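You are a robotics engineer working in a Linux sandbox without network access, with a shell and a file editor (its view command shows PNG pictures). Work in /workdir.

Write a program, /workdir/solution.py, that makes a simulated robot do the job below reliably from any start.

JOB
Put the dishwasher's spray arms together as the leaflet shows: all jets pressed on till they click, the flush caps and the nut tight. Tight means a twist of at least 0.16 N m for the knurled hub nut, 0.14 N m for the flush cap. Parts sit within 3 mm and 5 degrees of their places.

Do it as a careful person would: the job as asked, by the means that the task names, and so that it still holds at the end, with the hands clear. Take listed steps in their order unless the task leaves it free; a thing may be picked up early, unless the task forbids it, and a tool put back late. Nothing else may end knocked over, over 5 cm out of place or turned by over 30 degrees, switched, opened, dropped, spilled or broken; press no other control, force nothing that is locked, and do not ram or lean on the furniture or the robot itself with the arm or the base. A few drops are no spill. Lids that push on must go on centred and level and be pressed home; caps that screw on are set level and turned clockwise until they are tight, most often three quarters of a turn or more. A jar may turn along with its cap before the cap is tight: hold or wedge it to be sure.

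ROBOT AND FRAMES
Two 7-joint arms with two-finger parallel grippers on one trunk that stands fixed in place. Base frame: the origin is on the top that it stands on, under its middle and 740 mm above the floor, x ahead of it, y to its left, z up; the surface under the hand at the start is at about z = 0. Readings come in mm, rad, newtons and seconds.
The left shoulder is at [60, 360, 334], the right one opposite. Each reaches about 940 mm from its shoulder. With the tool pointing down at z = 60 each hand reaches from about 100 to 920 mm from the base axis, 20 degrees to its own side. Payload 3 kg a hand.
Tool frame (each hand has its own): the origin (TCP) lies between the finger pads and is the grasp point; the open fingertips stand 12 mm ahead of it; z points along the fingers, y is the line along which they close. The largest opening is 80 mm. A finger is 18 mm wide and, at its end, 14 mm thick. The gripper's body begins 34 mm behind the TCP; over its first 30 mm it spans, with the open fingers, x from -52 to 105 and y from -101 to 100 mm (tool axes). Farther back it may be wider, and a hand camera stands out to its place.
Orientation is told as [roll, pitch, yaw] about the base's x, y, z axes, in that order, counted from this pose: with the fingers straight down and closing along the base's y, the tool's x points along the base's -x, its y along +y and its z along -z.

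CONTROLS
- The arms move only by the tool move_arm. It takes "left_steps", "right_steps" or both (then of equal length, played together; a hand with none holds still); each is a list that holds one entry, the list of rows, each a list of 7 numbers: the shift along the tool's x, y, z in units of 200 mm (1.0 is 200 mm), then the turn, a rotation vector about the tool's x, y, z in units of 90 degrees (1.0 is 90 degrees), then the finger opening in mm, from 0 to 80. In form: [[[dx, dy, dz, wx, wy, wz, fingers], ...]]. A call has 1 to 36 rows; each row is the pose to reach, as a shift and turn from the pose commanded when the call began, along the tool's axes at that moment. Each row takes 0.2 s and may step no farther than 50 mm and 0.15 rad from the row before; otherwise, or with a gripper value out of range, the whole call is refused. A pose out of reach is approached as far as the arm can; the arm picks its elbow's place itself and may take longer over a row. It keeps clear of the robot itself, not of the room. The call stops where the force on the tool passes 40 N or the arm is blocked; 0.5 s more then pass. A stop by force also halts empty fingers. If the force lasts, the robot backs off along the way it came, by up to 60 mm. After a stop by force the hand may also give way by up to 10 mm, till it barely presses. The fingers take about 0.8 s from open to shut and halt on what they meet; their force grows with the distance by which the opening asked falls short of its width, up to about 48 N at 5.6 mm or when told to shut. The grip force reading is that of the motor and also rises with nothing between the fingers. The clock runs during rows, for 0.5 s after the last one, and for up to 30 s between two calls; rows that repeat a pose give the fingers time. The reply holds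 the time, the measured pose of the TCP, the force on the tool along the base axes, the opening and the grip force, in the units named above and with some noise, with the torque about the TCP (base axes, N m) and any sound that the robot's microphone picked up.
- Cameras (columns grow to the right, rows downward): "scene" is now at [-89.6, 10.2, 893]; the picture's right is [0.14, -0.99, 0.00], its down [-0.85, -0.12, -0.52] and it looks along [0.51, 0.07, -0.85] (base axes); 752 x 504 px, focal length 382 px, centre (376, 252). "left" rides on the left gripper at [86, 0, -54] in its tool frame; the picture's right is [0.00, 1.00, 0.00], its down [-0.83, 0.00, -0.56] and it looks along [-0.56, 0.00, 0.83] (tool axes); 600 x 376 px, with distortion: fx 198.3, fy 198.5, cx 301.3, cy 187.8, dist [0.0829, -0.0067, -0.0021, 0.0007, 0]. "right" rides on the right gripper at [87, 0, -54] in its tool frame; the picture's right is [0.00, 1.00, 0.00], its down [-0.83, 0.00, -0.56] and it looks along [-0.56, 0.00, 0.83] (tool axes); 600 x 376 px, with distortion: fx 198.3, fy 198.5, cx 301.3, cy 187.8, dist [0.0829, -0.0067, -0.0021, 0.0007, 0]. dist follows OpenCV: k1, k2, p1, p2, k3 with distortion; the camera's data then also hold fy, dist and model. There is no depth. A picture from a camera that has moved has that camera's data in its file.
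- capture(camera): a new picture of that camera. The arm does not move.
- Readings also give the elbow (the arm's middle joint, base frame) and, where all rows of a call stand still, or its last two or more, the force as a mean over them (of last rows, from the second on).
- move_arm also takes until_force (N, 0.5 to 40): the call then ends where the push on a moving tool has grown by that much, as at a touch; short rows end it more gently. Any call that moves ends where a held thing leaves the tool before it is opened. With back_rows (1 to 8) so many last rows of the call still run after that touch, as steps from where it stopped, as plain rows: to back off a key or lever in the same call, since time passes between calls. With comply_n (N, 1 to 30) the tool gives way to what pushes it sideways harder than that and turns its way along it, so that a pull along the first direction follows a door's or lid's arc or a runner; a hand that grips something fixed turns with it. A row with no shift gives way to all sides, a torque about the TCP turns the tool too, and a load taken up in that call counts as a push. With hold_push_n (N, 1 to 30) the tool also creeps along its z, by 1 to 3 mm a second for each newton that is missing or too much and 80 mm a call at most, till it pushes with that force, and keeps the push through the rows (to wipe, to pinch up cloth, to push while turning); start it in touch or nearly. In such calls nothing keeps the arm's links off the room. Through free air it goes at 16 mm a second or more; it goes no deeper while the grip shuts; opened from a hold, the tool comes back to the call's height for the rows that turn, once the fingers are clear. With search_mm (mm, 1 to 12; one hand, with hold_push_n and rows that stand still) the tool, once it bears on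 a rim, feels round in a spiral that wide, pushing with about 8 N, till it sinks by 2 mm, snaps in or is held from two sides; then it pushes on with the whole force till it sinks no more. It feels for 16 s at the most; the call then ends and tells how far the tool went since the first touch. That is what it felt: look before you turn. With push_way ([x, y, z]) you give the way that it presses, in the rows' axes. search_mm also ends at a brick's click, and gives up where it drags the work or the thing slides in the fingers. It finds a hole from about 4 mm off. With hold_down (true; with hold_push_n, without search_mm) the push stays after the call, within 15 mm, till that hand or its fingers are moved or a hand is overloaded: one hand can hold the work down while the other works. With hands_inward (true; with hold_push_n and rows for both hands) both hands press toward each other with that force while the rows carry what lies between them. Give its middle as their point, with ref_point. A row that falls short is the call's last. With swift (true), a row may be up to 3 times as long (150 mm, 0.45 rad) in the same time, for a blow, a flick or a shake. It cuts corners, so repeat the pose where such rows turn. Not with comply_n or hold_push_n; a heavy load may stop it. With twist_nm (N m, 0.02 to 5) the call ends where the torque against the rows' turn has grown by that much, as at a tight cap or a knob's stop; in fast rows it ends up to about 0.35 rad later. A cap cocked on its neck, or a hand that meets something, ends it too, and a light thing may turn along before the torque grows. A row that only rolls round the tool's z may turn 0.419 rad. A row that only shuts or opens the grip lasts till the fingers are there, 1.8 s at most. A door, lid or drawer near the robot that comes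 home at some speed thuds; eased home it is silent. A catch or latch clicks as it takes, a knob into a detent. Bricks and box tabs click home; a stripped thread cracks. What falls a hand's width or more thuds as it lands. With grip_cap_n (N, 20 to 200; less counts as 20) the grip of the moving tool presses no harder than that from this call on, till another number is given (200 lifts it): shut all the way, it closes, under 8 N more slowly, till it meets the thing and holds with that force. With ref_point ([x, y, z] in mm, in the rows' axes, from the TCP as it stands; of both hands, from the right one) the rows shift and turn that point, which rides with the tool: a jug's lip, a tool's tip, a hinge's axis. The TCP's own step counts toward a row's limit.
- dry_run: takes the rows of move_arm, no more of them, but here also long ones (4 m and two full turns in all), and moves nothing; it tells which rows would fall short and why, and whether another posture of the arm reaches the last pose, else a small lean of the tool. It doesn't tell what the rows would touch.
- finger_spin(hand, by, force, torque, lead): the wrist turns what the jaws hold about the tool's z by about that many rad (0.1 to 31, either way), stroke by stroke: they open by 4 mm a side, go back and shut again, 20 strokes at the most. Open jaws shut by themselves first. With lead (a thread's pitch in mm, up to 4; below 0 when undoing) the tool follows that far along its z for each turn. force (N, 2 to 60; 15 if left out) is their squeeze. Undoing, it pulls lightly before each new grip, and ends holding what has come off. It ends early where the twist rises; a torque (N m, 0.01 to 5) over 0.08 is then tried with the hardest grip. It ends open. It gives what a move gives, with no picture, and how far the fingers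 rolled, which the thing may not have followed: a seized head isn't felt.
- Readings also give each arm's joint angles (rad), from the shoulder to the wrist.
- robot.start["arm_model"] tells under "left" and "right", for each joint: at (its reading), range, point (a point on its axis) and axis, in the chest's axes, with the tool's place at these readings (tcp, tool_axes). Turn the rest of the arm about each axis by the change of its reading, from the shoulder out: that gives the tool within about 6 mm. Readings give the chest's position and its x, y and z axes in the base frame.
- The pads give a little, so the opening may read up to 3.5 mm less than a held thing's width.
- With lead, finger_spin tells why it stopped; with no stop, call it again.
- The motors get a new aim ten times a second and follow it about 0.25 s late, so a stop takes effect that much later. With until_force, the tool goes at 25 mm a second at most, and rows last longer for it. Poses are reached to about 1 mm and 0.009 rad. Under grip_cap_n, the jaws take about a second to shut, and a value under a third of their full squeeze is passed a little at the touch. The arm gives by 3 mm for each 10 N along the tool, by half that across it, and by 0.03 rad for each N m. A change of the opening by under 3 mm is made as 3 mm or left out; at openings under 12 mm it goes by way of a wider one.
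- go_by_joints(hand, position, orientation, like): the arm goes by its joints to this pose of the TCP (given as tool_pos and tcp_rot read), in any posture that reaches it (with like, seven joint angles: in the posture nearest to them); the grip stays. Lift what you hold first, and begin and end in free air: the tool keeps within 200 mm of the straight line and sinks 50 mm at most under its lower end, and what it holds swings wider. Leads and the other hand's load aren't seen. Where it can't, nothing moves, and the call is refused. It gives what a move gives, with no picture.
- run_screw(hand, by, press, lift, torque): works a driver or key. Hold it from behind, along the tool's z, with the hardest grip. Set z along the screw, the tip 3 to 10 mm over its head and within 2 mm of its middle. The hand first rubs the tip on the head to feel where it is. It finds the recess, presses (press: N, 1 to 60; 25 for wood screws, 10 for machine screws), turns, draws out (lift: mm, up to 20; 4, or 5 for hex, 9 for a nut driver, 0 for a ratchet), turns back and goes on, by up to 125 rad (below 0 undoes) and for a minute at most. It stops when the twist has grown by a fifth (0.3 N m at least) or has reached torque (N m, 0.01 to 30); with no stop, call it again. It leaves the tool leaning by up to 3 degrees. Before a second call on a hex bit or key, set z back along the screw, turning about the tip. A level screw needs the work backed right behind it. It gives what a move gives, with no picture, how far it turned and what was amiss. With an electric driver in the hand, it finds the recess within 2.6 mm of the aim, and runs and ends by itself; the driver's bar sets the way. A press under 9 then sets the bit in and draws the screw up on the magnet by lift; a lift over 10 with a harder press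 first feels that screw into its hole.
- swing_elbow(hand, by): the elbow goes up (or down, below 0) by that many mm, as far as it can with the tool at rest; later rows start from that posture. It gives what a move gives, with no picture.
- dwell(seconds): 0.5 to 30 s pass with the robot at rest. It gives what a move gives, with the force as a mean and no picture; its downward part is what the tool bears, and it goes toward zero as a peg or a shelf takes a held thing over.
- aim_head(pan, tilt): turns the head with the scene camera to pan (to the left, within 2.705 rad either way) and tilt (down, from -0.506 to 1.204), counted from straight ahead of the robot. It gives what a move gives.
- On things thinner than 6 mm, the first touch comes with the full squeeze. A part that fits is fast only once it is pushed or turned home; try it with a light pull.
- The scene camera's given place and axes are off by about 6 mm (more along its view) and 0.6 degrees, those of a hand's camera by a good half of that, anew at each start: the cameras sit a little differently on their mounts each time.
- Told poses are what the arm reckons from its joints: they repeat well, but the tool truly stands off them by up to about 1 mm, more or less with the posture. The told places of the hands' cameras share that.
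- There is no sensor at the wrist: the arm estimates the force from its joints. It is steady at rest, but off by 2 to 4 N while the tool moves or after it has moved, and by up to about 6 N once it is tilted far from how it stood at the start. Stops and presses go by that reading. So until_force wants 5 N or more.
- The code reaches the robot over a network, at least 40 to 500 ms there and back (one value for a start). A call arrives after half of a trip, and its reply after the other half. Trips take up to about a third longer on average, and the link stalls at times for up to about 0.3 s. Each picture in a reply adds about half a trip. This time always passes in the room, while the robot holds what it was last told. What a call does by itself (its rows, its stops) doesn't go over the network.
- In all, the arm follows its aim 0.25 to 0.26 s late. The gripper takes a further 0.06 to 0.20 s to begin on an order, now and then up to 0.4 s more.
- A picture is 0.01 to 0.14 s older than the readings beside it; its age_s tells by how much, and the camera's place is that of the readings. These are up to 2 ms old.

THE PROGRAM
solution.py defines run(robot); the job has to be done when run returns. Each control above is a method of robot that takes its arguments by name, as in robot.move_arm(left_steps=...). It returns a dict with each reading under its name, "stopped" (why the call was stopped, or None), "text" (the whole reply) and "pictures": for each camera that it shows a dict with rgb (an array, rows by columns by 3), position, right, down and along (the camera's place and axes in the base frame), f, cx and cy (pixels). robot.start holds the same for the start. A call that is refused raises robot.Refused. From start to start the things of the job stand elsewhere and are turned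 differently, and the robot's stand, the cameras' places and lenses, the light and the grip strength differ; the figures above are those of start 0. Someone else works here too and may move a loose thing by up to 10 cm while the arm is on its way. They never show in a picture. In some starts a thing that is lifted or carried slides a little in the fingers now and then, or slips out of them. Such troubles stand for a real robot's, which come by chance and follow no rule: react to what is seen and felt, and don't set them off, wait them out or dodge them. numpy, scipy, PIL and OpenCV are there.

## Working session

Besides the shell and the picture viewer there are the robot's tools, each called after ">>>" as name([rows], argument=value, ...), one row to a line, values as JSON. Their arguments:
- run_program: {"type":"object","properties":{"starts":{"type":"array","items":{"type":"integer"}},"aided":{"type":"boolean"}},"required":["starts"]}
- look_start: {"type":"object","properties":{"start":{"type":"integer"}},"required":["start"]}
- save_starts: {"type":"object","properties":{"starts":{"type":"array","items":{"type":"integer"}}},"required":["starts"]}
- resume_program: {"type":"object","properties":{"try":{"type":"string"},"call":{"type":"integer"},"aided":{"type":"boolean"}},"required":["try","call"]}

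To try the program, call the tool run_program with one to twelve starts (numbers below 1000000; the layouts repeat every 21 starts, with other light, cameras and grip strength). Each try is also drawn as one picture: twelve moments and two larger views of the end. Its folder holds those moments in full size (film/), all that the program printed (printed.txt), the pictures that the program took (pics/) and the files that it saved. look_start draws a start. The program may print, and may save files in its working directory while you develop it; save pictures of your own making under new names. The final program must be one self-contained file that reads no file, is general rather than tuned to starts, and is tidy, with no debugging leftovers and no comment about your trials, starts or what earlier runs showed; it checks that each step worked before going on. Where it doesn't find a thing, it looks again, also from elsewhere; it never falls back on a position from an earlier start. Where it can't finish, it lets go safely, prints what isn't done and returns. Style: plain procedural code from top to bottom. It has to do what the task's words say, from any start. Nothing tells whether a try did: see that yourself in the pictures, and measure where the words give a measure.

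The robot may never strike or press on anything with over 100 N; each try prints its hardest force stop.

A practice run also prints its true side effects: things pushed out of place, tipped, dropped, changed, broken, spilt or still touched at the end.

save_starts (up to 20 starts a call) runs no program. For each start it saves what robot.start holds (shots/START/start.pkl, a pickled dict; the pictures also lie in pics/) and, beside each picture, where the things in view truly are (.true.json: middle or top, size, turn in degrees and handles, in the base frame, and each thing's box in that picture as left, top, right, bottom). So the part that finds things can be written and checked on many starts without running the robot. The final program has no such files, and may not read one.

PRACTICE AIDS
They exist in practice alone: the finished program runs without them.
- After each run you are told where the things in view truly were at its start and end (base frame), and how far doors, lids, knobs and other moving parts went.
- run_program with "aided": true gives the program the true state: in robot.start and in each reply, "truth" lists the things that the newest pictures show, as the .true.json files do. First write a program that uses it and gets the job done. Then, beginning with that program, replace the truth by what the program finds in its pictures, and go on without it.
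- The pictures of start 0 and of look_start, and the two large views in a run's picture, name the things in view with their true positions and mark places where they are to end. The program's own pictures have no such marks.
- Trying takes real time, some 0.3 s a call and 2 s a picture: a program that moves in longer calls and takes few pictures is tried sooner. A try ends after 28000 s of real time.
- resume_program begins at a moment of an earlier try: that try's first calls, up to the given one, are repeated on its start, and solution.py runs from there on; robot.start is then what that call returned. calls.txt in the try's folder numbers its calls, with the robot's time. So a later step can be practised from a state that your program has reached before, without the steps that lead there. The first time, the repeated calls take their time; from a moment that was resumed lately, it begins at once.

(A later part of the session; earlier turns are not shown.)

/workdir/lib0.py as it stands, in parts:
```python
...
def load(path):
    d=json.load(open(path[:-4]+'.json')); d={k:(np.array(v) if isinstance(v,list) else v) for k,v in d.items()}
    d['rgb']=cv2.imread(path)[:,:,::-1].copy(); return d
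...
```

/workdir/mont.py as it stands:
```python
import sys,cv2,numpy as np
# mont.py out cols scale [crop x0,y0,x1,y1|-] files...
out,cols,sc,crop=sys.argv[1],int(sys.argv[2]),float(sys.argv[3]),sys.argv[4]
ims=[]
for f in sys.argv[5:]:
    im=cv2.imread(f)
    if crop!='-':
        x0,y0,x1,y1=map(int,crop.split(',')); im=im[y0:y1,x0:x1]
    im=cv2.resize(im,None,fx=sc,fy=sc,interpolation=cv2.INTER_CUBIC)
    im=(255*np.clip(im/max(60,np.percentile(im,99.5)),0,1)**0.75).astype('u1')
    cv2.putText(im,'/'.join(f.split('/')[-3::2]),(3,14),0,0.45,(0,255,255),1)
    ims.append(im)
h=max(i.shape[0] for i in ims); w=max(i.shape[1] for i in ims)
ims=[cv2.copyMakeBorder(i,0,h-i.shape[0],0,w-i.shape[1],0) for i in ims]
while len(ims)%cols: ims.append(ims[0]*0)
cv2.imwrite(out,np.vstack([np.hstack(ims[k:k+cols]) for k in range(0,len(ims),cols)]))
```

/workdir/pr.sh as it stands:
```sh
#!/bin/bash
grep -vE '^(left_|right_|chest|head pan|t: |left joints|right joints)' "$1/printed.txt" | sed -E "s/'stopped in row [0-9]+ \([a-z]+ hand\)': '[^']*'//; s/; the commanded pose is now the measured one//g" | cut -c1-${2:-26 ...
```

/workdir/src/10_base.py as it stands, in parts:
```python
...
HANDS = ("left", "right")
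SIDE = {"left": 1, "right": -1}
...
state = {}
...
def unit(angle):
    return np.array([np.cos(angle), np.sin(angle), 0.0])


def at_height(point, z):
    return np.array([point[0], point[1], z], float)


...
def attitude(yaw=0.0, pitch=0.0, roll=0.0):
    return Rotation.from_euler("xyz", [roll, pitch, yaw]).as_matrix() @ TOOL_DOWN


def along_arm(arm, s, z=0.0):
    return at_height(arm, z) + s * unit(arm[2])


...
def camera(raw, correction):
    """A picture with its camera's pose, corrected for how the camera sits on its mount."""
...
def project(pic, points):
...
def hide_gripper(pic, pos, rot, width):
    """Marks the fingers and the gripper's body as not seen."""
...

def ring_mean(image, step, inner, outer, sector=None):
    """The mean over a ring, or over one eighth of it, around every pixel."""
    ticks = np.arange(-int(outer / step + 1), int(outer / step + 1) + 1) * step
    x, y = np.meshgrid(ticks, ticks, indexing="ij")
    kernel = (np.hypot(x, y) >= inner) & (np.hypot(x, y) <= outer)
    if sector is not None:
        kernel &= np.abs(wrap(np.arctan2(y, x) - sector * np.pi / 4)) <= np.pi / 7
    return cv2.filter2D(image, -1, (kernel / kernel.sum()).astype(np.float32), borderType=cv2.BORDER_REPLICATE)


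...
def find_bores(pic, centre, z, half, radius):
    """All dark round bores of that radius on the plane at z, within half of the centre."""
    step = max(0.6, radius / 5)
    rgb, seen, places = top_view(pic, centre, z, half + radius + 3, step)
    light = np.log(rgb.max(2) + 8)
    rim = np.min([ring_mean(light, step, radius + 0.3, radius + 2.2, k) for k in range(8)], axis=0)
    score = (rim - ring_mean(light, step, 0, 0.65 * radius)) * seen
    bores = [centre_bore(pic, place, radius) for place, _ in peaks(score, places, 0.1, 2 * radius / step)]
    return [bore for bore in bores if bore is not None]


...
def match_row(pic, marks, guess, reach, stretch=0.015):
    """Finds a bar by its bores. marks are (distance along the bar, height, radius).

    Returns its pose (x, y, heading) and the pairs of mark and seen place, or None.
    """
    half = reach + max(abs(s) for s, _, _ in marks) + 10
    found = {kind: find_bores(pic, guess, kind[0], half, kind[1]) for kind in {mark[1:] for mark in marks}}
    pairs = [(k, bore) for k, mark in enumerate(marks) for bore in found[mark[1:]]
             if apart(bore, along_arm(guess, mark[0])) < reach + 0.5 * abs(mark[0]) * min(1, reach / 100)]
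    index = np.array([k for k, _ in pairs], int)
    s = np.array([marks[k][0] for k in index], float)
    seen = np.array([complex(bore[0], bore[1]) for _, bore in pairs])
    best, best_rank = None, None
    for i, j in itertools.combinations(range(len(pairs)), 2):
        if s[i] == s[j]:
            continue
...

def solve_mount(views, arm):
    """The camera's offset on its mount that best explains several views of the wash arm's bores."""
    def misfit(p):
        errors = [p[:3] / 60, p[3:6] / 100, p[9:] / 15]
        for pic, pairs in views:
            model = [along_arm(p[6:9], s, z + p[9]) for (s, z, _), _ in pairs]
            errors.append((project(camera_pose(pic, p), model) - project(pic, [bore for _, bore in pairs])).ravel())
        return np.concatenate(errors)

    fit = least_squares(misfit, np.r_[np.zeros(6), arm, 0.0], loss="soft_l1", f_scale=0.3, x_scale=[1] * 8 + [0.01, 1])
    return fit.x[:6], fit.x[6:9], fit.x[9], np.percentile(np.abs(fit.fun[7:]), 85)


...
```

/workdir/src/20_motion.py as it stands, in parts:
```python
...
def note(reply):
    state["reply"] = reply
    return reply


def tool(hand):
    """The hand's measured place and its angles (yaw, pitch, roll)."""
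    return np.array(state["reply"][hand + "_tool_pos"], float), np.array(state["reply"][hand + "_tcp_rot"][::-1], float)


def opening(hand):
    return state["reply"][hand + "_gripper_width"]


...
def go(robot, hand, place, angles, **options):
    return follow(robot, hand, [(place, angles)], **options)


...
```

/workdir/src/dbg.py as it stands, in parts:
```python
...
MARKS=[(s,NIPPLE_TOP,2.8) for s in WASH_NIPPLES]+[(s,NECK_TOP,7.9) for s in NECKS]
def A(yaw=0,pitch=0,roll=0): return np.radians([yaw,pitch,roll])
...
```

```bash
cd /workdir; cat > t2.py <<'EOF'
exec(open('src/10_base.py').read())
import pickle,json,time
np.set_printoptions(suppress=True,precision=2,linewidth=160)
def top_view(pic, centre, z, half, step):
    x, y = (c + np.arange(-h, h + step / 2, step) for c, h in zip(centre, np.broadcast_to(half, 2)))
    places = np.stack(np.broadcast_arrays(x[:, None], y[None, :], float(z)), -1)
    uv = project(pic, places).astype(np.float32)
    rgb = cv2.remap(pic["rgb"], uv, None, cv2.INTER_LINEAR, borderMode=cv2.BORDER_REPLICATE)
    return rgb, cv2.remap(pic["seen"], uv, None, cv2.INTER_LINEAR) > 0.99, places
def spot_wash_arm(pic):
    rgb, seen, places = top_view(pic, (450, 0), 15, (300, 500), 4)
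    light = np.log(rgb.mean(2) + 8)
    light[~seen] = np.median(light[seen])
    x, y = np.meshgrid(*[np.arange(-240, 241, 4)] * 2, indexing="ij")
    def mean(mask):
        return cv2.filter2D(light, -1, (mask / mask.sum()).astype(np.float32), borderType=cv2.BORDER_REPLICATE)
    hub = mean(np.hypot(x, y) < 38)
    best, pose = 0.0, None
    for heading in np.radians(np.arange(30, 151, 3)):
        s, t = x * np.cos(heading) + y * np.sin(heading), y * np.cos(heading) - x * np.sin(heading)
        wings = [mean((end * s > 50) & (end * s < 222) & (abs(t) < 18)) for end in (-1, 1)]
        beside = [mean((end * s > 60) & (end * s < 215) & (side * t > 38) & (side * t < 54)) for end in (-1, 1) for side in (-1, 1)]
        round_hub = mean((abs(np.hypot(s, t) - 56) < 7) & (abs(t) > 34) & (abs(s) > 22))
        score = np.minimum(np.min(beside, 0) - np.max(wings, 0), 0.3) + np.minimum(round_hub - hub, 2 * (np.min(beside, 0) - np.max(wings, 0)) + 0.6)
        if score.max() > best:
            best, pose = score.max(), np.r_[places[np.unravel_index(score.argmax(), score.shape)][:2], heading]
    return pose,best
if __name__=='__main__':
  for i in range(20):
    s=pickle.load(open(f'shots/{i}/start.pkl','rb')); T=[t for t in json.load(open(f'shots/{i}/pics/000_scene.true.json'))['things'] if t['name']=='wash arm'][0]
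    t=time.time(); p,b=spot_wash_arm(camera(s['pictures']['scene'],np.zeros(6)))
    print(i,p[:2]-T['centre'][:2],round(np.degrees(p[2])-T['yaw']-180,1),round(b,2),round(time.time()-t,2))
  import lib0
  for f in ['runs/011_start0/pics/404_scene.png','runs/011_start0/pics/406_scene.png','runs/011_start0/pics/384_scene.png','runs/011_start0/pics/408_left.png','runs/011_start0/pics/247_left.png']:
    print(f,spot_wash_arm(camera(lib0.load(f),np.zeros(6))))
EOF
python3 t2.py
```

```text
0 [-8. -6.] -2.0 0.83 0.74
1 [-6. -5.] -182.0 0.7 0.66
2 [ -3. -12.] -3.0 0.76 0.66
3 [-3. -5.] -4.0 0.86 0.66
4 [330. 410.] 8.0 0.56 0.65
5 [ 2. 17.] -5.0 0.69 0.65
6 [11.  5.] -1.0 0.81 0.64
7 [ 6. 10.] -182.0 0.87 0.65
8 [ 1. -6.] -3.0 0.66 0.65
9 [8. 7.] -3.0 0.78 0.65
10 [10.  0.] -5.0 0.66 0.65
11 [-5. -4.] -1.0 0.73 0.65
12 [ 6. -4.] -2.0 0.74 0.64
13 [ 9. 11.] -1.0 0.82 0.64
14 [ 2. 10.] 0.0 0.79 0.64
15 [-9. -1.] -4.0 0.86 0.65
16 [ 5. -4.] -3.0 0.64 0.64
17 [-6.  6.] -1.0 0.75 0.64
18 [ 8. 11.] -1.0 0.75 0.64
19 [-11.  -9.] -4.0 0.69 0.64
runs/011_start0/pics/404_scene.png (array([474.  , -96.  ,   1.68]), np.float32(0.7899847))
runs/011_start0/pics/406_scene.png (array([ 626.  , -192.  ,    1.73]), np.float32(0.74404824))
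runs/011_start0/pics/384_scene.png (array([634. , 108. ,   2.2]), np.float32(0.87171173))
runs/011_start0/pics/408_left.png (array([486.  , 500.  ,   1.68]), np.float32(0.581686))
runs/011_start0/pics/247_left.png (array([530.  , 444.  ,   1.31]), np.float32(0.22610617))
```

```bash
cd /workdir; python3 - <<'EOF'
import re
s=open('t2.py').read()
a=s.index('def spot_wash_arm'); b=s.index("if __name__")
s=s[:a]+'''def spot_wash_arm(pic):
    rgb, seen, places = top_view(pic, (450, 0), 15, (300, 500), 4)
    light = np.log(rgb.mean(2) + 8)
    light[~seen] = np.percentile(light[seen], 70)
    x, y = np.meshgrid(*[np.arange(-240, 241, 4)] * 2, indexing="ij")
    best, pose = 0.0, None
    for heading in np.radians(np.arange(30, 151, 3)):
        s, t = abs(x * np.cos(heading) + y * np.sin(heading)), abs(y * np.cos(heading) - x * np.sin(heading))
        zone = (s < 238) & (t < 62) & ((s > 25) | (t < 42))
        shade = np.where(np.hypot(s, t) < 42, -1.6, -1.0 * ((s < 228) & (t < 33 - s / 17)))
        weights = zone / zone.sum()
        shade = (shade - np.sum(shade * weights)) * zone
        mean, square, match = (cv2.filter2D(image, -1, kernel.astype(np.float32), borderType=cv2.BORDER_REPLICATE) for image, kernel in
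                               ((light, weights), (light ** 2, weights), (light, shade * weights)))
        score = match / np.sqrt((np.maximum(square - mean ** 2, 0) + 0.01) * np.sum(shade ** 2 * weights))
        if score.max() > best:
            best, pose = score.max(), np.r_[places[np.unravel_index(score.argmax(), score.shape)][:2], heading]
    return pose,best
'''+s[b:]
open('t2.py','w').write(s)
EOF
python3 t2.py
```

```text
0 [-8. -6.] 1.0 0.7 0.31
1 [ 2. -9.] -182.0 0.68 0.28
2 [  1. -12.] 0.0 0.68 0.28
3 [-3. -9.] -1.0 0.74 0.28
4 [-14.  -2.] -1.0 0.61 0.28
5 [ 6. 13.] -2.0 0.65 0.28
6 [11.  5.] -1.0 0.68 0.28
7 [6. 6.] -179.0 0.7 0.28
8 [  1. -10.] 0.0 0.68 0.28
9 [8. 7.] 0.0 0.67 0.28
10 [6. 0.] 1.0 0.69 0.28
11 [-5. -8.] 2.0 0.7 0.28
12 [ 6. -8.] 1.0 0.67 0.28
13 [ 9. 15.] -1.0 0.72 0.28
14 [2. 6.] 0.0 0.72 0.28
15 [-9. -9.] -1.0 0.75 0.28
16 [  5. -12.] 0.0 0.66 0.28
17 [-2.  6.] -1.0 0.71 0.27
18 [8. 7.] 2.0 0.66 0.27
19 [-7. -9.] -1.0 0.68 0.28
runs/011_start0/pics/404_scene.png (array([470.  , 100.  ,   1.57]), np.float64(0.5386512525718625))
runs/011_start0/pics/406_scene.png (array([470.  , 100.  ,   1.57]), np.float64(0.5670229200620079))
runs/011_start0/pics/384_scene.png (array([514.  , 260.  ,   0.94]), np.float64(0.5224591030671416))
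runs/011_start0/pics/408_left.png (array([334.  , 500.  ,   1.62]), np.float64(0.5771717285903666))
runs/011_start0/pics/247_left.png (array([574.  , 452.  ,   1.52]), np.float64(0.457113061144223))
```

```bash
cd /workdir; python3 - <<'EOF'
s=open('src/10_base.py').read()
a=s.index('def top_view'); b=s.index('def ring_mean')
s=s[:a]+'''def top_view(pic, centre, z, half, step):
    """The picture redrawn on the level plane at z: colours, where it is seen, and each pixel's place."""
    x, y = (middle + np.arange(-reach, reach + step / 2, step) for middle, reach in zip(centre, np.broadcast_to(half, 2)))
    places = np.stack(np.broadcast_arrays(x[:, None], y[None, :], float(z)), -1)
    uv = project(pic, places).astype(np.float32)
    rgb = cv2.remap(pic["rgb"], uv, None, cv2.INTER_LINEAR, borderMode=cv2.BORDER_REPLICATE)
    return rgb, cv2.remap(pic["seen"], uv, None, cv2.INTER_LINEAR) > 0.99, places


'''+s[b:]
s=s.replace('''    rgb, seen, places = top_view(pic, centre, z, half + radius + 3, step)
    light''','''    rgb, seen, places = top_view(pic, centre, z, np.add(half, radius + 3), step)
    light''')
s=s.replace('''    half = reach + max(abs(s) for s, _, _ in marks) + 10
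    found = {kind: find_bores(pic, guess, kind[0], half, kind[1]) for kind in {mark[1:] for mark in marks}}
''','''    length = max(abs(s) for s, _, _ in marks)
    half = np.minimum(reach + length * (abs(unit(guess[2])[:2]) + 0.1), 270)
    found = {kind: find_bores(pic, guess, kind[0], half, kind[1]) for kind in {mark[1:] for mark in marks}}
''')
s=s.replace('''def solve_mount''','''def spot_wash_arm(pic):
    """The rough pose of the wash arm, a dark tapered bar with a darker hub, in a picture of the whole table."""
    rgb, seen, places = top_view(pic, (450, 0), 15, (300, 500), 4)
    light = np.log(rgb.mean(2) + 8)
    light[~seen] = np.percentile(light[seen], 70)
    x, y = np.meshgrid(*[np.arange(-240, 241, 4)] * 2, indexing="ij")
    best, pose = -1.0, None
    for heading in np.radians(np.arange(30, 151, 3)):
        s, t = abs(x * np.cos(heading) + y * np.sin(heading)), abs(y * np.cos(heading) - x * np.sin(heading))
        zone = (s < 238) & (t < 62) & ((s > 25) | (t < 42))
        shade = np.where(np.hypot(s, t) < 42, -1.6, -1.0 * ((s < 228) & (t < 33 - s / 17)))
        shade = (shade - shade[zone].mean()) * zone
        spread = np.maximum(mean_over(light ** 2, zone) - mean_over(light, zone) ** 2, 0) + 0.01
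        score = cv2.filter2D(light, -1, shade / zone.sum()) / np.sqrt(spread * np.mean(shade[zone] ** 2))
        if score.max() > best:
            best, pose = score.max(), np.r_[places[np.unravel_index(score.argmax(), score.shape)][:2], heading]
    return pose


def solve_mount''')
s=s.replace('''def ring_mean''','''def mean_over(image, zone):
    """The mean over that zone around every pixel."""
    return cv2.filter2D(image, -1, (zone / zone.sum()).astype(np.float32), borderType=cv2.BORDER_REPLICATE)


def ring_mean''')
s=s.replace('''    return cv2.filter2D(image, -1, (kernel / kernel.sum()).astype(np.float32), borderType=cv2.BORDER_REPLICATE)''','''    return mean_over(image, kernel)''')
open('src/10_base.py','w').write(s)
EOF
cat > src/log.py <<'EOF'

import pickle as _pickle
LOG=[]
def look(robot, hand):
    r=robot.capture(camera=hand)
    pic = camera(r["pictures"][hand], state[hand]["mount"])
    place, angles = tool(hand)
    hide_gripper(pic, place, attitude(*angles), opening(hand))
    LOG.append(dict(hand=hand,place=place,angles=angles,width=opening(hand),mount=state[hand]['mount'].copy(),tag=state.get('tag'),truth=r.get('truth'),t=state['reply']['t']))
    _pickle.dump(LOG,open('log.pkl','wb'))
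    state['truth']=r.get('truth')
    return pic
EOF
cat src/10_base.py src/20_motion.py src/dbg.py src/log.py > solution.py; cat >> solution.py <<'EOF'
PARK={'left':(330,480,220),'right':(330,-480,220)}
def aim(target,angles,distance):
    return np.array(target,float)-attitude(*angles)@(np.array([86,0,-54.])+distance*np.array([-0.56,0,0.83]))
def calibrate(robot,h,arm):
    target=along_arm(arm,110*SIDE[h],26); views=[]
    for ang,d in (((0,0,0),160),((-1.3,0,0),165),((0,0,-0.43),170),((0,0.52,0),170),((0,0,0.43),170),((1.3,0,0),165),((0,-0.35,0),180)):
        go(robot,h,aim(target,ang,d),ang); pic=look(robot,h); m=match_row(pic,MARKS,arm,30,0.08)
        print(h,ang,None if m is None else (m[0],len(m[1])),tool(h)[0]-aim(target,ang,d),state['reply']['stopped'])
        if m: views.append((pic,m[1]))
    c,a,dz,e=solve_mount(views,arm); print('MOUNT',h,c,a,np.degrees(a[2]),dz,e,state['reply']['t'])
    state[h]['mount']=c; return a
def run(robot):
    note(robot.start)
    for h in HANDS: state[h]={'width':32,'mount':np.zeros(6)}
    arm=spot_wash_arm(camera(robot.start['pictures']['scene'],np.zeros(6))); print(arm)
    T=robot.start['truth']
    state['tag']='cal'
    go(robot,'left',PARK['left'],A())
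    go(robot,'right',at_height(arm,220)+[-50,-110,0],A())
    arm=calibrate(robot,'right',arm); h='right'
    state['tag']='sweep'
    for x,ys in ((390,(-230,-330,-430)),(540,(-430,-330,-230))):
        for y in ys: go(robot,h,[x,arm[1]+y,130],A()); look(robot,h)
    state[h]['width']=46
    for t in T:
        if t['name'] in ('flush cap','hub seal','bearing washer','knurled hub nut','rinse arm'):
            state['tag']='close '+t['name']; c=np.array(t['centre'])
            go(robot,h,[c[0],c[1]+60,95],A()); look(robot,h); go(robot,h,[c[0],c[1],95],A()); look(robot,h)
    go(robot,h,PARK[h],A()); h='left'
    state['tag']='cal'
    arm=calibrate(robot,h,arm)
    state['tag']='sweep'
    for x,ys in ((540,(130,230,330,430)),(390,(430,330,230,130))):
        for y in ys: go(robot,h,[x,arm[1]+y,130],A()); look(robot,h)
    for t in T:
        if t['name'] in ('white rinse jet',):
            state['tag']='close '+t['name']; c=np.array(t['centre'])
            go(robot,h,[c[0],c[1]-60,95],A()); look(robot,h); go(robot,h,[c[0],c[1],95],A()); look(robot,h)
    print(state['reply']['t'])
EOF
```

```text
(no output)
```

>>> run_program(starts=[3,8,12,15,16,19], aided=true)

```text
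start 3: the program ran to its end; ended at 87 s after 91 calls; force stops 0; side effects: none; picture: runs/012_start3/film.png
truly, at the start (base frame, mm): wash arm middle [485.0, 133.0, 34.0], turned -92.0 degrees; hub seal middle [352.0, -257.0, 14.0], turned -93.0 degrees; rinse arm middle [468.0, -187.0, 15.0], turned -93.0 degrees; bearing washer middle [406.0, -260.0, 14.0], turned -93.0 degrees; knurled hub nut middle [464.0, -263.0, 11.0], turned -93.0 degrees; blue wash jet middle [333.0, 501.0, 13.0], turned -86.0 degrees; blue wash jet middle [562.0, 286.0, 9.0], turned -88.0 degrees; blue wash jet middle [391.0, 504.0, 13.0], turned -86.0 degrees; blue wash jet middle [539.0, 407.0, 13.0], turned -59.0 degrees; blue wash jet middle [448.0, 508.0, 13.0], turned -86.0 degrees; blue wash jet middle [343.0, 434.0, 13.0], turned -108.0 degrees; flush cap middle [524.0, -267.0, 11.0], turned -93.0 degrees; flush cap middle [582.0, -270.0, 11.0], turned -93.0 degrees; red rinse jet middle [505.0, 511.0, 13.0], turned -86.0 degrees; white rinse jet middle [581.0, 338.0, 9.0], turned -94.0 degrees; white rinse jet middle [563.0, 515.0, 13.0], turned -86.0 degrees
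truly, at the end (base frame, mm): wash arm middle [485.0, 133.0, 34.0], turned -92.0 degrees; hub seal middle [352.0, -257.0, 14.0], turned -93.0 degrees; rinse arm middle [468.0, -187.0, 15.0], turned -93.0 degrees; bearing washer middle [406.0, -260.0, 14.0], turned -93.0 degrees; knurled hub nut middle [464.0, -263.0, 11.0], turned -93.0 degrees; blue wash jet middle [333.0, 501.0, 13.0], turned -86.0 degrees; blue wash jet middle [562.0, 286.0, 9.0], turned -88.0 degrees; blue wash jet middle [391.0, 504.0, 13.0], turned -86.0 degrees; blue wash jet middle [539.0, 407.0, 13.0], turned -59.0 degrees; blue wash jet middle [448.0, 508.0, 13.0], turned -86.0 degrees; blue wash jet middle [343.0, 434.0, 13.0], turned -108.0 degrees; flush cap middle [524.0, -267.0, 11.0], turned -93.0 degrees; flush cap middle [582.0, -270.0, 11.0], turned -93.0 degrees; red rinse jet middle [505.0, 511.0, 13.0], turned -86.0 degrees; white rinse jet middle [581.0, 338.0, 9.0], turned -94.0 degrees; white rinse jet middle [563.0, 515.0, 13.0], turned -86.0 degrees
[482.   124.     1.52]
right (0, 0, 0) (array([490.8 , 132.59,   1.54]), 5) [ 0.16 -0.45  0.2 ] None
right (-1.3, 0, 0) (array([485.07, 127.26,   1.53]), 3) [ 0.37  0.18 -0.65] None
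right (0, 0, -0.43) (array([491.41, 130.98,   1.54]), 4) [ 0.06 -0.36  0.43] None
right (0, 0.52, 0) (array([489.5 , 132.14,   1.53]), 5) [-0.94  0.45 -0.46] None
right (0, 0, 0.43) (array([490.21, 132.23,   1.54]), 8) [ 0.06 -0.34  0.63] None
right (1.3, 0, 0) (array([487.98, 139.01,   1.53]), 4) [ 0.37  0.72 -0.15] None
right (0, -0.35, 0) (array([493.96, 133.51,   1.54]), 6) [ 0.07 -0.55 -0.34] None
MOUNT right [ 1.22 -4.42 -1.29 -1.72 -1.65 -4.23] [485.14 133.66   1.53] 87.67835084455679 0.643280718439837 0.25281771916502577 22.7
left (0, 0, 0) (array([484.48, 130.83,   1.53]), 5) [-0.9  -0.37 -0.7 ] None
left (-1.3, 0, 0) (array([481.21, 132.75,   1.53]), 4) [0.41 0.46 0.65] None
left (0, 0, -0.43) (array([485.6 , 128.91,   1.54]), 8) [-0.2   0.52  0.33] None
left (0, 0.52, 0) (array([484.68, 130.57,   1.53]), 5) [ 0.01  0.03 -0.36] None
left (0, 0, 0.43) (array([483.41, 129.82,   1.53]), 4) [ 0.3  -0.26  0.23] None
left (1.3, 0, 0) (array([487.15, 133.29,   1.53]), 3) [-0.09 -0.51 -0.15] None
left (0, -0.35, 0) (array([484.49, 130.96,   1.53]), 5) [-0.58  0.73  0.46] None
MOUNT left [ 2.51  0.42 -0.36 -4.84 -3.61  0.46] [484.38 133.89   1.54] 87.97010730975177 -0.38752530326560053 0.2160741950738199 70.8
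86.8

start 8: the program ran to its end; ended at 105 s after 91 calls; force stops 0; side effects: none; picture: runs/012_start8/film.png
truly, at the start (base frame, mm): wash arm middle [441.0, -38.0, 34.0], turned -93.0 degrees; hub seal middle [338.0, -418.0, 14.0], turned -88.0 degrees; rinse arm middle [447.0, -337.0, 15.0], turned -88.0 degrees; bearing washer middle [392.0, -416.0, 14.0], turned -88.0 degrees; knurled hub nut middle [450.0, -414.0, 11.0], turned -88.0 degrees; blue wash jet middle [316.0, 380.0, 13.0], turned -85.0 degrees; blue wash jet middle [525.0, 183.0, 9.0], turned 20.0 degrees; blue wash jet middle [373.0, 385.0, 13.0], turned -85.0 degrees; blue wash jet middle [380.0, 292.0, 13.0], turned 132.0 degrees; blue wash jet middle [430.0, 390.0, 13.0], turned -85.0 degrees; blue wash jet middle [540.0, 226.0, 9.0], turned 9.0 degrees; flush cap middle [510.0, -412.0, 11.0], turned -88.0 degrees; flush cap middle [568.0, -410.0, 11.0], turned -88.0 degrees; red rinse jet middle [488.0, 395.0, 13.0], turned -85.0 degrees; white rinse jet middle [531.0, 303.0, 13.0], turned 160.0 degrees; white rinse jet middle [545.0, 399.0, 13.0], turned -85.0 degrees
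truly, at the end (base frame, mm): wash arm middle [441.0, -38.0, 34.0], turned -93.0 degrees; hub seal middle [338.0, -418.0, 14.0], turned -88.0 degrees; rinse arm middle [447.0, -337.0, 15.0], turned -88.0 degrees; bearing washer middle [392.0, -416.0, 14.0], turned -88.0 degrees; knurled hub nut middle [450.0, -414.0, 11.0], turned -88.0 degrees; blue wash jet middle [316.0, 380.0, 13.0], turned -85.0 degrees; blue wash jet middle [525.0, 183.0, 9.0], turned 20.0 degrees; blue wash jet middle [373.0, 385.0, 13.0], turned -85.0 degrees; blue wash jet middle [380.0, 292.0, 13.0], turned 132.0 degrees; blue wash jet middle [430.0, 390.0, 13.0], turned -85.0 degrees; blue wash jet middle [540.0, 226.0, 9.0], turned 9.0 degrees; flush cap middle [510.0, -412.0, 11.0], turned -88.0 degrees; flush cap middle [568.0, -410.0, 11.0], turned -88.0 degrees; red rinse jet middle [488.0, 395.0, 13.0], turned -85.0 degrees; white rinse jet middle [531.0, 303.0, 13.0], turned 160.0 degrees; white rinse jet middle [545.0, 399.0, 13.0], turned -85.0 degrees
[442.   -48.     1.52]
right (0, 0, 0) (array([439.94, -41.6 ,   1.52]), 5) [-0.04  0.15  0.5 ] None
right (-1.3, 0, 0) (array([439.11, -37.68,   1.51]), 3) [ 0.27  0.38 -0.55] None
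right (0, 0, -0.43) (array([440.29, -43.95,   1.52]), 4) [-0.04 -0.06  0.53] None
right (0, 0.52, 0) (array([439.83, -41.78,   1.52]), 5) [-0.64  0.15  0.04] None
right (0, 0, 0.43) (array([438.83, -40.91,   1.52]), 8) [ 0.16 -0.54 -0.37] None
right (1.3, 0, 0) (array([444.53, -41.41,   1.51]), 5) [-0.13  0.12 -0.25] None
right (0, -0.35, 0) (array([439.33, -41.18,   1.52]), 6) [0.47 0.15 0.26] None
MOUNT right [ 1.83  2.17  6.24  0.46 -5.47  1.15] [441.94 -39.51   1.52] 87.01216284655276 0.6887972826380319 0.23610260677132117 26.3
left (0, 0, 0) None [0.23 0.56 0.1 ] None
left (-1.3, 0, 0) (array([439.67, -38.12,   1.52]), 4) [ 0.34  0.6  -0.55] None
left (0, 0, -0.43) (array([439.69, -32.87,   1.52]), 7) [ 0.43 -0.15  0.63] None
left (0, 0.52, 0) (array([440.84, -36.08,   1.52]), 6) [-0.37 -0.04  0.34] None
left (0, 0, 0.43) None [-0.37 -0.33 -0.17] None
left (1.3, 0, 0) (array([443.93, -42.11,   1.52]), 3) [ 0.64  0.13 -0.35] None
left (0, -0.35, 0) (array([438.  , -35.91,   1.52]), 6) [-0.86 -0.54  0.46] None
MOUNT left [  2.65   1.55 -13.78   3.15   1.84  -3.99] [442.11 -38.23   1.52] 86.81544706238864 -1.3893451719013519 0.3266107113400736 83.7
104.6

start 12: the program ran to its end; ended at 86 s after 91 calls; force stops 0; side effects: none; picture: runs/012_start12/film.png
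truly, at the start (base frame, mm): wash arm middle [492.0, 120.0, 34.0], turned -91.0 degrees; hub seal middle [361.0, -264.0, 14.0], turned -87.0 degrees; rinse arm middle [469.0, -182.0, 15.0], turned -87.0 degrees; bearing washer middle [415.0, -262.0, 14.0], turned -87.0 degrees; knurled hub nut middle [473.0, -259.0, 11.0], turned -87.0 degrees; blue wash jet middle [325.0, 510.0, 13.0], turned -90.0 degrees; blue wash jet middle [394.0, 459.0, 13.0], turned 30.0 degrees; blue wash jet middle [383.0, 510.0, 13.0], turned -90.0 degrees; blue wash jet middle [576.0, 270.0, 9.0], turned -134.0 degrees; blue wash jet middle [440.0, 510.0, 13.0], turned -90.0 degrees; blue wash jet middle [440.0, 440.0, 13.0], turned -90.0 degrees; flush cap middle [533.0, -256.0, 11.0], turned -87.0 degrees; flush cap middle [591.0, -254.0, 11.0], turned -87.0 degrees; red rinse jet middle [498.0, 510.0, 13.0], turned -90.0 degrees; white rinse jet middle [335.0, 366.0, 9.0], turned 175.0 degrees; white rinse jet middle [555.0, 510.0, 13.0], turned -90.0 degrees
truly, at the end (base frame, mm): wash arm middle [492.0, 120.0, 34.0], turned -91.0 degrees; hub seal middle [361.0, -264.0, 14.0], turned -87.0 degrees; rinse arm middle [469.0, -182.0, 15.0], turned -87.0 degrees; bearing washer middle [415.0, -262.0, 14.0], turned -87.0 degrees; knurled hub nut middle [473.0, -259.0, 11.0], turned -87.0 degrees; blue wash jet middle [394.0, 459.0, 13.0], turned 30.0 degrees; blue wash jet middle [576.0, 270.0, 9.0], turned -134.0 degrees; blue wash jet middle [440.0, 440.0, 13.0], turned -90.0 degrees; flush cap middle [533.0, -256.0, 11.0], turned -87.0 degrees; flush cap middle [591.0, -254.0, 11.0], turned -87.0 degrees; red rinse jet middle [498.0, 510.0, 13.0], turned -90.0 degrees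; white rinse jet middle [335.0, 366.0, 9.0], turned 175.0 degrees; white rinse jet middle [555.0, 510.0, 13.0], turned -90.0 degrees; red rinse jet middle [572.0, 406.0, 13.0], turned -157.0 degrees; grey jet tray middle [440.0, 475.0, 6.0], turned -90.0 degrees; burger press plunger middle [310.0, -620.0, 302.0], slid to -0.0 (shut 0.0, open 85.0)
truly, parts that move: burger press plunger slides from 0 (shut) to 85 (open) mm: -0 at the start, -0 to -0 on the way, -0 at the end
[498.   112.     1.57]
right (0, 0, 0) (array([490.04, 118.13,   1.55]), 5) [ 0.  -0.1  0.3] None
right (-1.3, 0, 0) (array([490.18, 123.11,   1.54]), 3) [ 0.11 -0.37 -0.15] None
right (0, 0, -0.43) (array([490.84, 116.24,   1.54]), 4) [-0.2   0.09 -0.07] None
right (0, 0.52, 0) (array([490.16, 117.91,   1.55]), 5) [0.31 0.4  0.54] None
right (0, 0, 0.43) (array([488.67, 118.06,   1.55]), 8) [ 0.2  -0.49  0.33] None
right (1.3, 0, 0) (array([495.7 , 117.15,   1.54]), 7) [-0.39 -0.13 -0.35] None
right (0, -0.35, 0) (array([488.84, 118.22,   1.55]), 5) [-0.18  0.8   0.06] None
MOUNT right [ 1.93  1.89  5.13  6.87 -6.57  3.41] [492.94 120.79   1.55] 88.84693092806165 0.6024714088737034 0.33052618395927025 22.8
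left (0, 0, 0) (array([488.38, 118.58,   1.55]), 5) [ 0.65 -0.07 -0.2 ] None
left (-1.3, 0, 0) (array([488.5 , 123.75,   1.55]), 4) [0.16 0.76 0.45] None
left (0, 0, -0.43) (array([488.71, 116.09,   1.55]), 8) [-0.55  0.22 -0.27] None
left (0, 0.52, 0) (array([489.06, 118.28,   1.55]), 5) [ 0.16  0.33 -0.26] None
left (0, 0, 0.43) (array([487.5 , 117.76,   1.55]), 4) [ 0.15 -0.06  0.33] None
left (1.3, 0, 0) (array([491.96, 117.18,   1.55]), 3) [-0.24 -0.7   0.25] None
left (0, -0.35, 0) (array([485.98, 118.93,   1.55]), 6) [0.37 0.53 0.36] None
MOUNT left [ 0.74  1.55  3.44  3.71 -7.19 -0.  ] [491.63 120.9    1.55] 88.96966269577189 -1.1717015916457725 0.23661035379220294 67.6
85.6

start 15: the program ran to its end; ended at 112 s after 91 calls; force stops 0; side effects: none; picture: runs/012_start15/film.png
truly, at the start (base frame, mm): wash arm middle [447.0, 17.0, 34.0], turned -95.0 degrees; hub seal middle [328.0, -360.0, 14.0], turned -90.0 degrees; rinse arm middle [440.0, -283.0, 15.0], turned -90.0 degrees; bearing washer middle [382.0, -360.0, 14.0], turned -90.0 degrees; knurled hub nut middle [440.0, -360.0, 11.0], turned -90.0 degrees; blue wash jet middle [325.0, 410.0, 13.0], turned -90.0 degrees; blue wash jet middle [440.0, 278.0, 9.0], turned 170.0 degrees; blue wash jet middle [382.0, 410.0, 13.0], turned -90.0 degrees; blue wash jet middle [421.0, 356.0, 13.0], turned -69.0 degrees; blue wash jet middle [440.0, 410.0, 13.0], turned -90.0 degrees; blue wash jet middle [574.0, 230.0, 9.0], turned 60.0 degrees; flush cap middle [500.0, -360.0, 11.0], turned -90.0 degrees; flush cap middle [558.0, -360.0, 11.0], turned -90.0 degrees; red rinse jet middle [497.0, 410.0, 13.0], turned -90.0 degrees; white rinse jet middle [532.0, 279.0,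 9.0], turned -16.0 degrees; white rinse jet middle [555.0, 410.0, 13.0], turned -90.0 degrees
truly, at the end (base frame, mm): wash arm middle [447.0, 17.0, 34.0], turned -95.0 degrees; hub seal middle [328.0, -360.0, 14.0], turned -90.0 degrees; rinse arm middle [440.0, -283.0, 15.0], turned -90.0 degrees; bearing washer middle [382.0, -360.0, 14.0], turned -90.0 degrees; knurled hub nut middle [440.0, -360.0, 11.0], turned -90.0 degrees; blue wash jet middle [325.0, 410.0, 13.0], turned -90.0 degrees; blue wash jet middle [440.0, 278.0, 9.0], turned 170.0 degrees; blue wash jet middle [382.0, 410.0, 13.0], turned -90.0 degrees; blue wash jet middle [421.0, 356.0, 13.0], turned -69.0 degrees; blue wash jet middle [440.0, 410.0, 13.0], turned -90.0 degrees; blue wash jet middle [574.0, 230.0, 9.0], turned 60.0 degrees; flush cap middle [500.0, -360.0, 11.0], turned -90.0 degrees; flush cap middle [558.0, -360.0, 11.0], turned -90.0 degrees; red rinse jet middle [497.0, 410.0, 13.0], turned -90.0 degrees; white rinse jet middle [532.0, 279.0, 9.0], turned -16.0 degrees; white rinse jet middle [555.0, 410.0, 13.0], turned -90.0 degrees
[438.     8.     1.47]
right (0, 0, 0) (array([451.66,  18.03,   1.47]), 6) [-0.1  0.4  0.4] None
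right (-1.3, 0, 0) (array([445.97,  13.8 ,   1.48]), 3) [-0.39 -0.67 -0.55] None
right (0, 0, -0.43) (array([451.95,  17.87,   1.47]), 4) [0.6  0.49 0.33] None
right (0, 0.52, 0) (array([450.21,  17.74,   1.47]), 5) [-0.4  -0.   -0.36] None
right (0, 0, 0.43) (array([451.67,  17.95,   1.47]), 7) [0.1  0.11 0.53] None
right (1.3, 0, 0) (array([448.54,  23.73,   1.48]), 5) [-0.19  0.66 -0.45] None
right (0, -0.35, 0) (array([454.03,  18.81,   1.47]), 5) [ 1.21 -0.2   0.46] None
MOUNT right [ 2.09 -2.56 -4.47 -8.57  6.86  2.01] [446.34  18.68   1.48] 84.57957755244104 -0.04592837507164519 0.2674628168140842 28.0
left (0, 0, 0) (array([448.98,  17.25,   1.48]), 5) [ 0.17  0.21 -0.5 ] None
left (-1.3, 0, 0) (array([446.34,  15.  ,   1.48]), 4) [-0.22  0.34  0.45] None
left (0, 0, -0.43) (array([449.1 ,  19.87,   1.48]), 8) [-0.53  0.    0.13] None
left (0, 0.52, 0) (array([449.16,  18.25,   1.48]), 6) [-0.23 -0.09 -0.26] None
left (0, 0, 0.43) (array([449.01,  15.86,   1.48]), 4) [1.57 0.02 0.33] None
left (1.3, 0, 0) (array([447.85,  19.69,   1.48]), 3) [-0.42  0.68 -0.05] None
left (0, -0.35, 0) (array([449.5 ,  17.22,   1.48]), 5) [-0.12 -0.59  0.16] None
MOUNT left [ 0.81 -3.13 -3.33  3.34  0.84  1.38] [446.92  17.65   1.48] 84.78842430951644 -1.184659208608408 0.19165888833424277 88.8
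111.6

start 16: the program ran to its end; ended at 104 s after 91 calls; force stops 0; side effects: none; picture: runs/012_start16/film.png
truly, at the start (base frame, mm): wash arm middle [457.0, 16.0, 34.0], turned -90.0 degrees; hub seal middle [360.0, -371.0, 14.0], turned -90.0 degrees; rinse arm middle [472.0, -294.0, 15.0], turned -90.0 degrees; bearing washer middle [414.0, -371.0, 14.0], turned -90.0 degrees; knurled hub nut middle [472.0, -371.0, 11.0], turned -90.0 degrees; blue wash jet middle [352.0, 430.0, 13.0], turned -83.0 degrees; blue wash jet middle [531.0, 151.0, 9.0], turned -10.0 degrees; blue wash jet middle [409.0, 437.0, 13.0], turned -83.0 degrees; blue wash jet middle [386.0, 353.0, 13.0], turned -83.0 degrees; blue wash jet middle [466.0, 445.0, 13.0], turned -83.0 degrees; blue wash jet middle [432.0, 280.0, 9.0], turned -70.0 degrees; flush cap middle [532.0, -372.0, 11.0], turned -90.0 degrees; flush cap middle [590.0, -372.0, 11.0], turned -90.0 degrees; red rinse jet middle [523.0, 452.0, 13.0], turned -83.0 degrees; white rinse jet middle [593.0, 220.0, 9.0], turned 15.0 degrees; white rinse jet middle [580.0, 459.0, 13.0], turned -83.0 degrees
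truly, at the end (base frame, mm): wash arm middle [457.0, 16.0, 34.0], turned -90.0 degrees; hub seal middle [360.0, -371.0, 14.0], turned -90.0 degrees; rinse arm middle [472.0, -294.0, 15.0], turned -90.0 degrees; bearing washer middle [414.0, -371.0, 14.0], turned -90.0 degrees; knurled hub nut middle [472.0, -371.0, 11.0], turned -90.0 degrees; blue wash jet middle [352.0, 430.0, 13.0], turned -83.0 degrees; blue wash jet middle [531.0, 151.0, 9.0], turned -10.0 degrees; blue wash jet middle [409.0, 437.0, 13.0], turned -83.0 degrees; blue wash jet middle [386.0, 353.0, 13.0], turned -83.0 degrees; blue wash jet middle [466.0, 445.0, 13.0], turned -83.0 degrees; blue wash jet middle [432.0, 280.0, 9.0], turned -70.0 degrees; flush cap middle [532.0, -372.0, 11.0], turned -90.0 degrees; flush cap middle [590.0, -372.0, 11.0], turned -90.0 degrees; red rinse jet middle [523.0, 452.0, 13.0], turned -83.0 degrees; white rinse jet middle [593.0, 220.0, 9.0], turned 15.0 degrees; white rinse jet middle [580.0, 459.0, 13.0], turned -83.0 degrees
[462.     4.     1.57]
right (0, 0, 0) (array([460.55,  16.56,   1.58]), 5) [-0.3  0.5 -0.6] None
right (-1.3, 0, 0) (array([458.46,  13.28,   1.58]), 3) [-0.29  0.13  0.05] None
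right (0, 0, -0.43) (array([460.88,  15.84,   1.57]), 4) [0.2  0.29 0.03] None
right (0, 0.52, 0) (array([459.5 ,  16.31,   1.58]), 5) [-0.39 -0.2   0.14] None
right (0, 0, 0.43) (array([459.85,  18.38,   1.58]), 8) [ 0.9  -0.99  0.33] None
right (1.3, 0, 0) (array([457.88,  18.11,   1.58]), 6) [-0.49  0.77 -0.85] None
right (0, -0.35, 0) (array([461.61,  17.01,   1.58]), 5) [ 0.62 -0.3   0.96] None
MOUNT right [ 0.04 -3.13  0.2   6.66  1.65  1.14] [457.42  15.83   1.58] 90.51713971515218 0.40057088101207644 0.1812283146026303 25.4
left (0, 0, 0) (array([459.39,  17.34,   1.58]), 5) [0.48 0.87 0.4 ] None
left (-1.3, 0, 0) (array([458.98,  16.25,   1.58]), 6) [ 0.49  0.01 -0.05] None
left (0, 0, -0.43) (array([458.57,  18.39,   1.58]), 8) [-0.22  0.16  0.13] None
left (0, 0.52, 0) (array([459.25,  17.69,   1.58]), 6) [ 0.08 -0.13 -0.26] None
left (0, 0, 0.43) (array([459.29,  16.59,   1.58]), 4) [ 0.38 -0.32  0.63] None
left (1.3, 0, 0) (array([457.59,  17.92,   1.58]), 3) [-0.31 -0.36 -0.35] None
left (0, -0.35, 0) (array([460.11,  17.53,   1.58]), 6) [0.29 0.47 0.16] None
MOUNT left [-0.16 -1.34 -1.72  1.62  2.06 -0.94] [457.98  16.55   1.58] 90.6271539527231 -0.07201112117606814 0.35748143863715853 83.1
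104.0

start 19: the program ran to its end; ended at 122 s after 91 calls; force stops 0; side effects: none; picture: runs/012_start19/film.png
truly, at the start (base frame, mm): wash arm middle [425.0, -75.0, 34.0], turned -95.0 degrees; hub seal middle [359.0, -468.0, 14.0], turned -90.0 degrees; rinse arm middle [471.0, -391.0, 15.0], turned -90.0 degrees; bearing washer middle [413.0, -468.0, 14.0], turned -90.0 degrees; knurled hub nut middle [471.0, -468.0, 11.0], turned -90.0 degrees; blue wash jet middle [319.0, 359.0, 13.0], turned -93.0 degrees; blue wash jet middle [459.0, 255.0, 13.0], turned -105.0 degrees; blue wash jet middle [376.0, 355.0, 13.0], turned -93.0 degrees; blue wash jet middle [536.0, 255.0, 13.0], turned 96.0 degrees; blue wash jet middle [433.0, 352.0, 13.0], turned -93.0 degrees; blue wash jet middle [536.0, 123.0, 9.0], turned -89.0 degrees; flush cap middle [531.0, -468.0, 11.0], turned -90.0 degrees; flush cap middle [589.0, -468.0, 11.0], turned -90.0 degrees; red rinse jet middle [491.0, 349.0, 13.0], turned -93.0 degrees; white rinse jet middle [568.0, 75.0, 9.0], turned -143.0 degrees; white rinse jet middle [548.0, 345.0, 13.0], turned -93.0 degrees
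truly, at the end (base frame, mm): wash arm middle [425.0, -75.0, 34.0], turned -95.0 degrees; hub seal middle [359.0, -468.0, 14.0], turned -90.0 degrees; rinse arm middle [471.0, -391.0, 15.0], turned -90.0 degrees; bearing washer middle [413.0, -468.0, 14.0], turned -90.0 degrees; knurled hub nut middle [471.0, -468.0, 11.0], turned -90.0 degrees; blue wash jet middle [319.0, 359.0, 13.0], turned -93.0 degrees; blue wash jet middle [459.0, 255.0, 13.0], turned -105.0 degrees; blue wash jet middle [376.0, 355.0, 13.0], turned -93.0 degrees; blue wash jet middle [536.0, 255.0, 13.0], turned 96.0 degrees; blue wash jet middle [433.0, 352.0, 13.0], turned -93.0 degrees; blue wash jet middle [536.0, 123.0, 9.0], turned -89.0 degrees; flush cap middle [531.0, -468.0, 11.0], turned -90.0 degrees; flush cap middle [589.0, -468.0, 11.0], turned -90.0 degrees; red rinse jet middle [491.0, 349.0, 13.0], turned -93.0 degrees; white rinse jet middle [568.0, 75.0, 9.0], turned -143.0 degrees; white rinse jet middle [548.0, 345.0, 13.0], turned -93.0 degrees
[418.   -84.     1.47]
right (0, 0, 0) (array([428.58, -69.74,   1.48]), 5) [-0.1  0.5 -0.4] None
right (-1.3, 0, 0) (array([430.22, -75.73,   1.49]), 3) [-0.29 -0.07  0.35] None
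right (0, 0, -0.43) (array([427.7 , -70.14,   1.48]), 4) [-0.   -0.31  0.23] None
right (0, 0.52, 0) (array([427.84, -69.7 ,   1.48]), 5) [-0.2   0.8   0.64] None
right (0, 0, 0.43) (array([429.93, -68.94,   1.48]), 5) [ 0.5  -1.39 -1.27] None
right (1.3, 0, 0) (array([422.73, -71.42,   1.49]), 4) [0.01 1.16 0.35] None
right (0, -0.35, 0) (array([429.9 , -70.55,   1.48]), 4) [-0.09 -0.6   0.26] None
MOUNT right [-2.1  -1.94  0.23  1.26 10.5  -4.89] [426.64 -74.54   1.48] 84.67207780108139 0.35475905802919444 0.19541645339437252 29.3
left (0, 0, 0) (array([422.84, -73.1 ,   1.48]), 5) [0.64 0.51 1.7 ] None
left (-1.3, 0, 0) (array([425.04, -71.84,   1.48]), 4) [ 0.16 -0.45 -0.55] None
left (0, 0, -0.43) (array([422.35, -71.55,   1.48]), 8) [-0.06  0.61  0.33] None
left (0, 0.52, 0) (array([423.52, -73.25,   1.48]), 5) [-0.45 -0.59 -0.06] None
left (0, 0, 0.43) (array([422.96, -73.87,   1.48]), 4) [ 0.84 -0.28 -0.47] None
left (1.3, 0, 0) (array([423.61, -76.05,   1.48]), 3) [0.26 0.58 0.75] None
left (0, -0.35, 0) (array([421.59, -73.57,   1.49]), 5) [-0.14 -0.69 -0.44] None
MOUNT left [-0.55  1.57  1.04 -1.47  1.52 -2.29] [424.74 -74.11   1.48] 84.8326319712234 -1.0591630277638036 0.23421789574216795 94.3
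121.0
```

```bash
cd /workdir; ls -lt --time-style=full-iso runs | head; for r in $(ls -d runs/* | tail -n 6); do echo == $r; ./pr.sh $r 200 | grep -E "MOUNT|None \[|Error|^[0-9.]+$"; done
```

```text
total 64
drwxr-xr-x 4 agent agent 4096 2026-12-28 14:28:28.740396551 +0000 012_start19
drwxr-xr-x 4 agent agent 4096 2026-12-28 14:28:18.116396103 +0000 012_start8
drwxr-xr-x 4 agent agent 4096 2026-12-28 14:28:09.476395739 +0000 012_start15
drwxr-xr-x 4 agent agent 4096 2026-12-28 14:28:00.664395367 +0000 012_start16
drwxr-xr-x 4 agent agent 4096 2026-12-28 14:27:48.320394846 +0000 012_start12
drwxr-xr-x 4 agent agent 4096 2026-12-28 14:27:47.908394829 +0000 012_start3
drwxr-xr-x 4 agent agent 4096 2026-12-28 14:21:46.408379582 +0000 011_start0
drwxr-xr-x 4 agent agent 4096 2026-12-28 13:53:45.764308695 +0000 010_start0
drwxr-xr-x 4 agent agent 4096 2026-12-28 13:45:21.320287418 +0000 009_start0
== runs/012_start12
MOUNT right [ 1.93  1.89  5.13  6.87 -6.57  3.41] [492.94 120.79   1.55] 88.84693092806165 0.6024714088737034 0.33052618395927025 22.8
MOUNT left [ 0.74  1.55  3.44  3.71 -7.19 -0.  ] [491.63 120.9    1.55] 88.96966269577189 -1.1717015916457725 0.23661035379220294 67.6
85.6
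== runs/012_start15
MOUNT right [ 2.09 -2.56 -4.47 -8.57  6.86  2.01] [446.34  18.68   1.48] 84.57957755244104 -0.04592837507164519 0.2674628168140842 28.0
MOUNT left [ 0.81 -3.13 -3.33  3.34  0.84  1.38] [446.92  17.65   1.48] 84.78842430951644 -1.184659208608408 0.19165888833424277 88.8
111.6
== runs/012_start16
MOUNT right [ 0.04 -3.13  0.2   6.66  1.65  1.14] [457.42  15.83   1.58] 90.51713971515218 0.40057088101207644 0.1812283146026303 25.4
MOUNT left [-0.16 -1.34 -1.72  1.62  2.06 -0.94] [457.98  16.55   1.58] 90.6271539527231 -0.07201112117606814 0.35748143863715853 83.1
104.0
== runs/012_start19
MOUNT right [-2.1  -1.94  0.23  1.26 10.5  -4.89] [426.64 -74.54   1.48] 84.67207780108139 0.35475905802919444 0.19541645339437252 29.3
MOUNT left [-0.55  1.57  1.04 -1.47  1.52 -2.29] [424.74 -74.11   1.48] 84.8326319712234 -1.0591630277638036 0.23421789574216795 94.3
121.0
== runs/012_start3
MOUNT right [ 1.22 -4.42 -1.29 -1.72 -1.65 -4.23] [485.14 133.66   1.53] 87.67835084455679 0.643280718439837 0.25281771916502577 22.7
MOUNT left [ 2.51  0.42 -0.36 -4.84 -3.61  0.46] [484.38 133.89   1.54] 87.97010730975177 -0.38752530326560053 0.2160741950738199 70.8
86.8
== runs/012_start8
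MOUNT right [ 1.83  2.17  6.24  0.46 -5.47  1.15] [441.94 -39.51   1.52] 87.01216284655276 0.6887972826380319 0.23610260677132117 26.3
left (0, 0, 0) None [0.23 0.56 0.1 ] None
left (0, 0, 0.43) None [-0.37 -0.33 -0.17] None
MOUNT left [  2.65   1.55 -13.78   3.15   1.84  -3.99] [442.11 -38.23   1.52] 86.81544706238864 -1.3893451719013519 0.3266107113400736 83.7
104.6
```

```bash
cd /workdir; cat > ld.py <<'EOF'
import pickle,glob,lib0,time,sys,json
def loadrun(d,mounts=True):
    log=pickle.load(open(d+'/log.pkl','rb'))
    files=sorted(f for f in glob.glob(d+'/pics/*.png') if 'scene' not in f and '/000_' not in f)
    files.sort(key=lambda f:int(f.split('/')[-1].split('_')[0]))
    assert len(files)>=len(log),(len(files),len(log))
    for e,f in zip(log,files): e['file']=f
    return log
def mk(e,mount=None):
    pic=camera(lib0.load(e['file']),e['mount'] if mount is None else mount)
    pic['at'][2]-=e.get('dz',0)
    hide_gripper(pic,e['place'],attitude(*e['angles']),e['width']); return pic
np.set_printoptions(suppress=True,precision=2,linewidth=200)
EOF
ls runs/012_start8/pics | tr '\n' ' ' | head -c 600; python3 - <<'EOF'
exec(open('src/10_base.py').read()); exec(open('ld.py').read())
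import os
fs=[]
for s,idx in ((8,(7,11,14,16,18,20,22,32,35,37,41,43)),(19,(7,11,14,16,18,20,22,32,35,37,41,43))):
    log=loadrun(f'runs/012_start{s}')
    fs+=[log[i]['file'] for i in idx if i<len(log)]
os.system('python3 mont.py v/a.png 4 0.8 - '+' '.join(fs))
EOF
```

```text
000_left.json 000_left.png 000_right.json 000_right.png 000_scene.json 000_scene.png 005_right.json 005_right.png 007_right.json 007_right.png 010_right.json 010_right.png 012_right.json 012_right.png 015_right.json 015_right.png 017_right.json 017_right.png 020_right.json 020_right.png 022_right.json 022_right.png 024_right.json 024_right.png 027_right.json 027_right.png 029_right.json 029_right.png 031_right.json 031_right.png 034_right.json 034_right.png 036_right.json 036_right.png 039_right.json 039_right.png 041_right.json 041_right.png 043_right.json 043_right.png 045_right.json 045_rig
```

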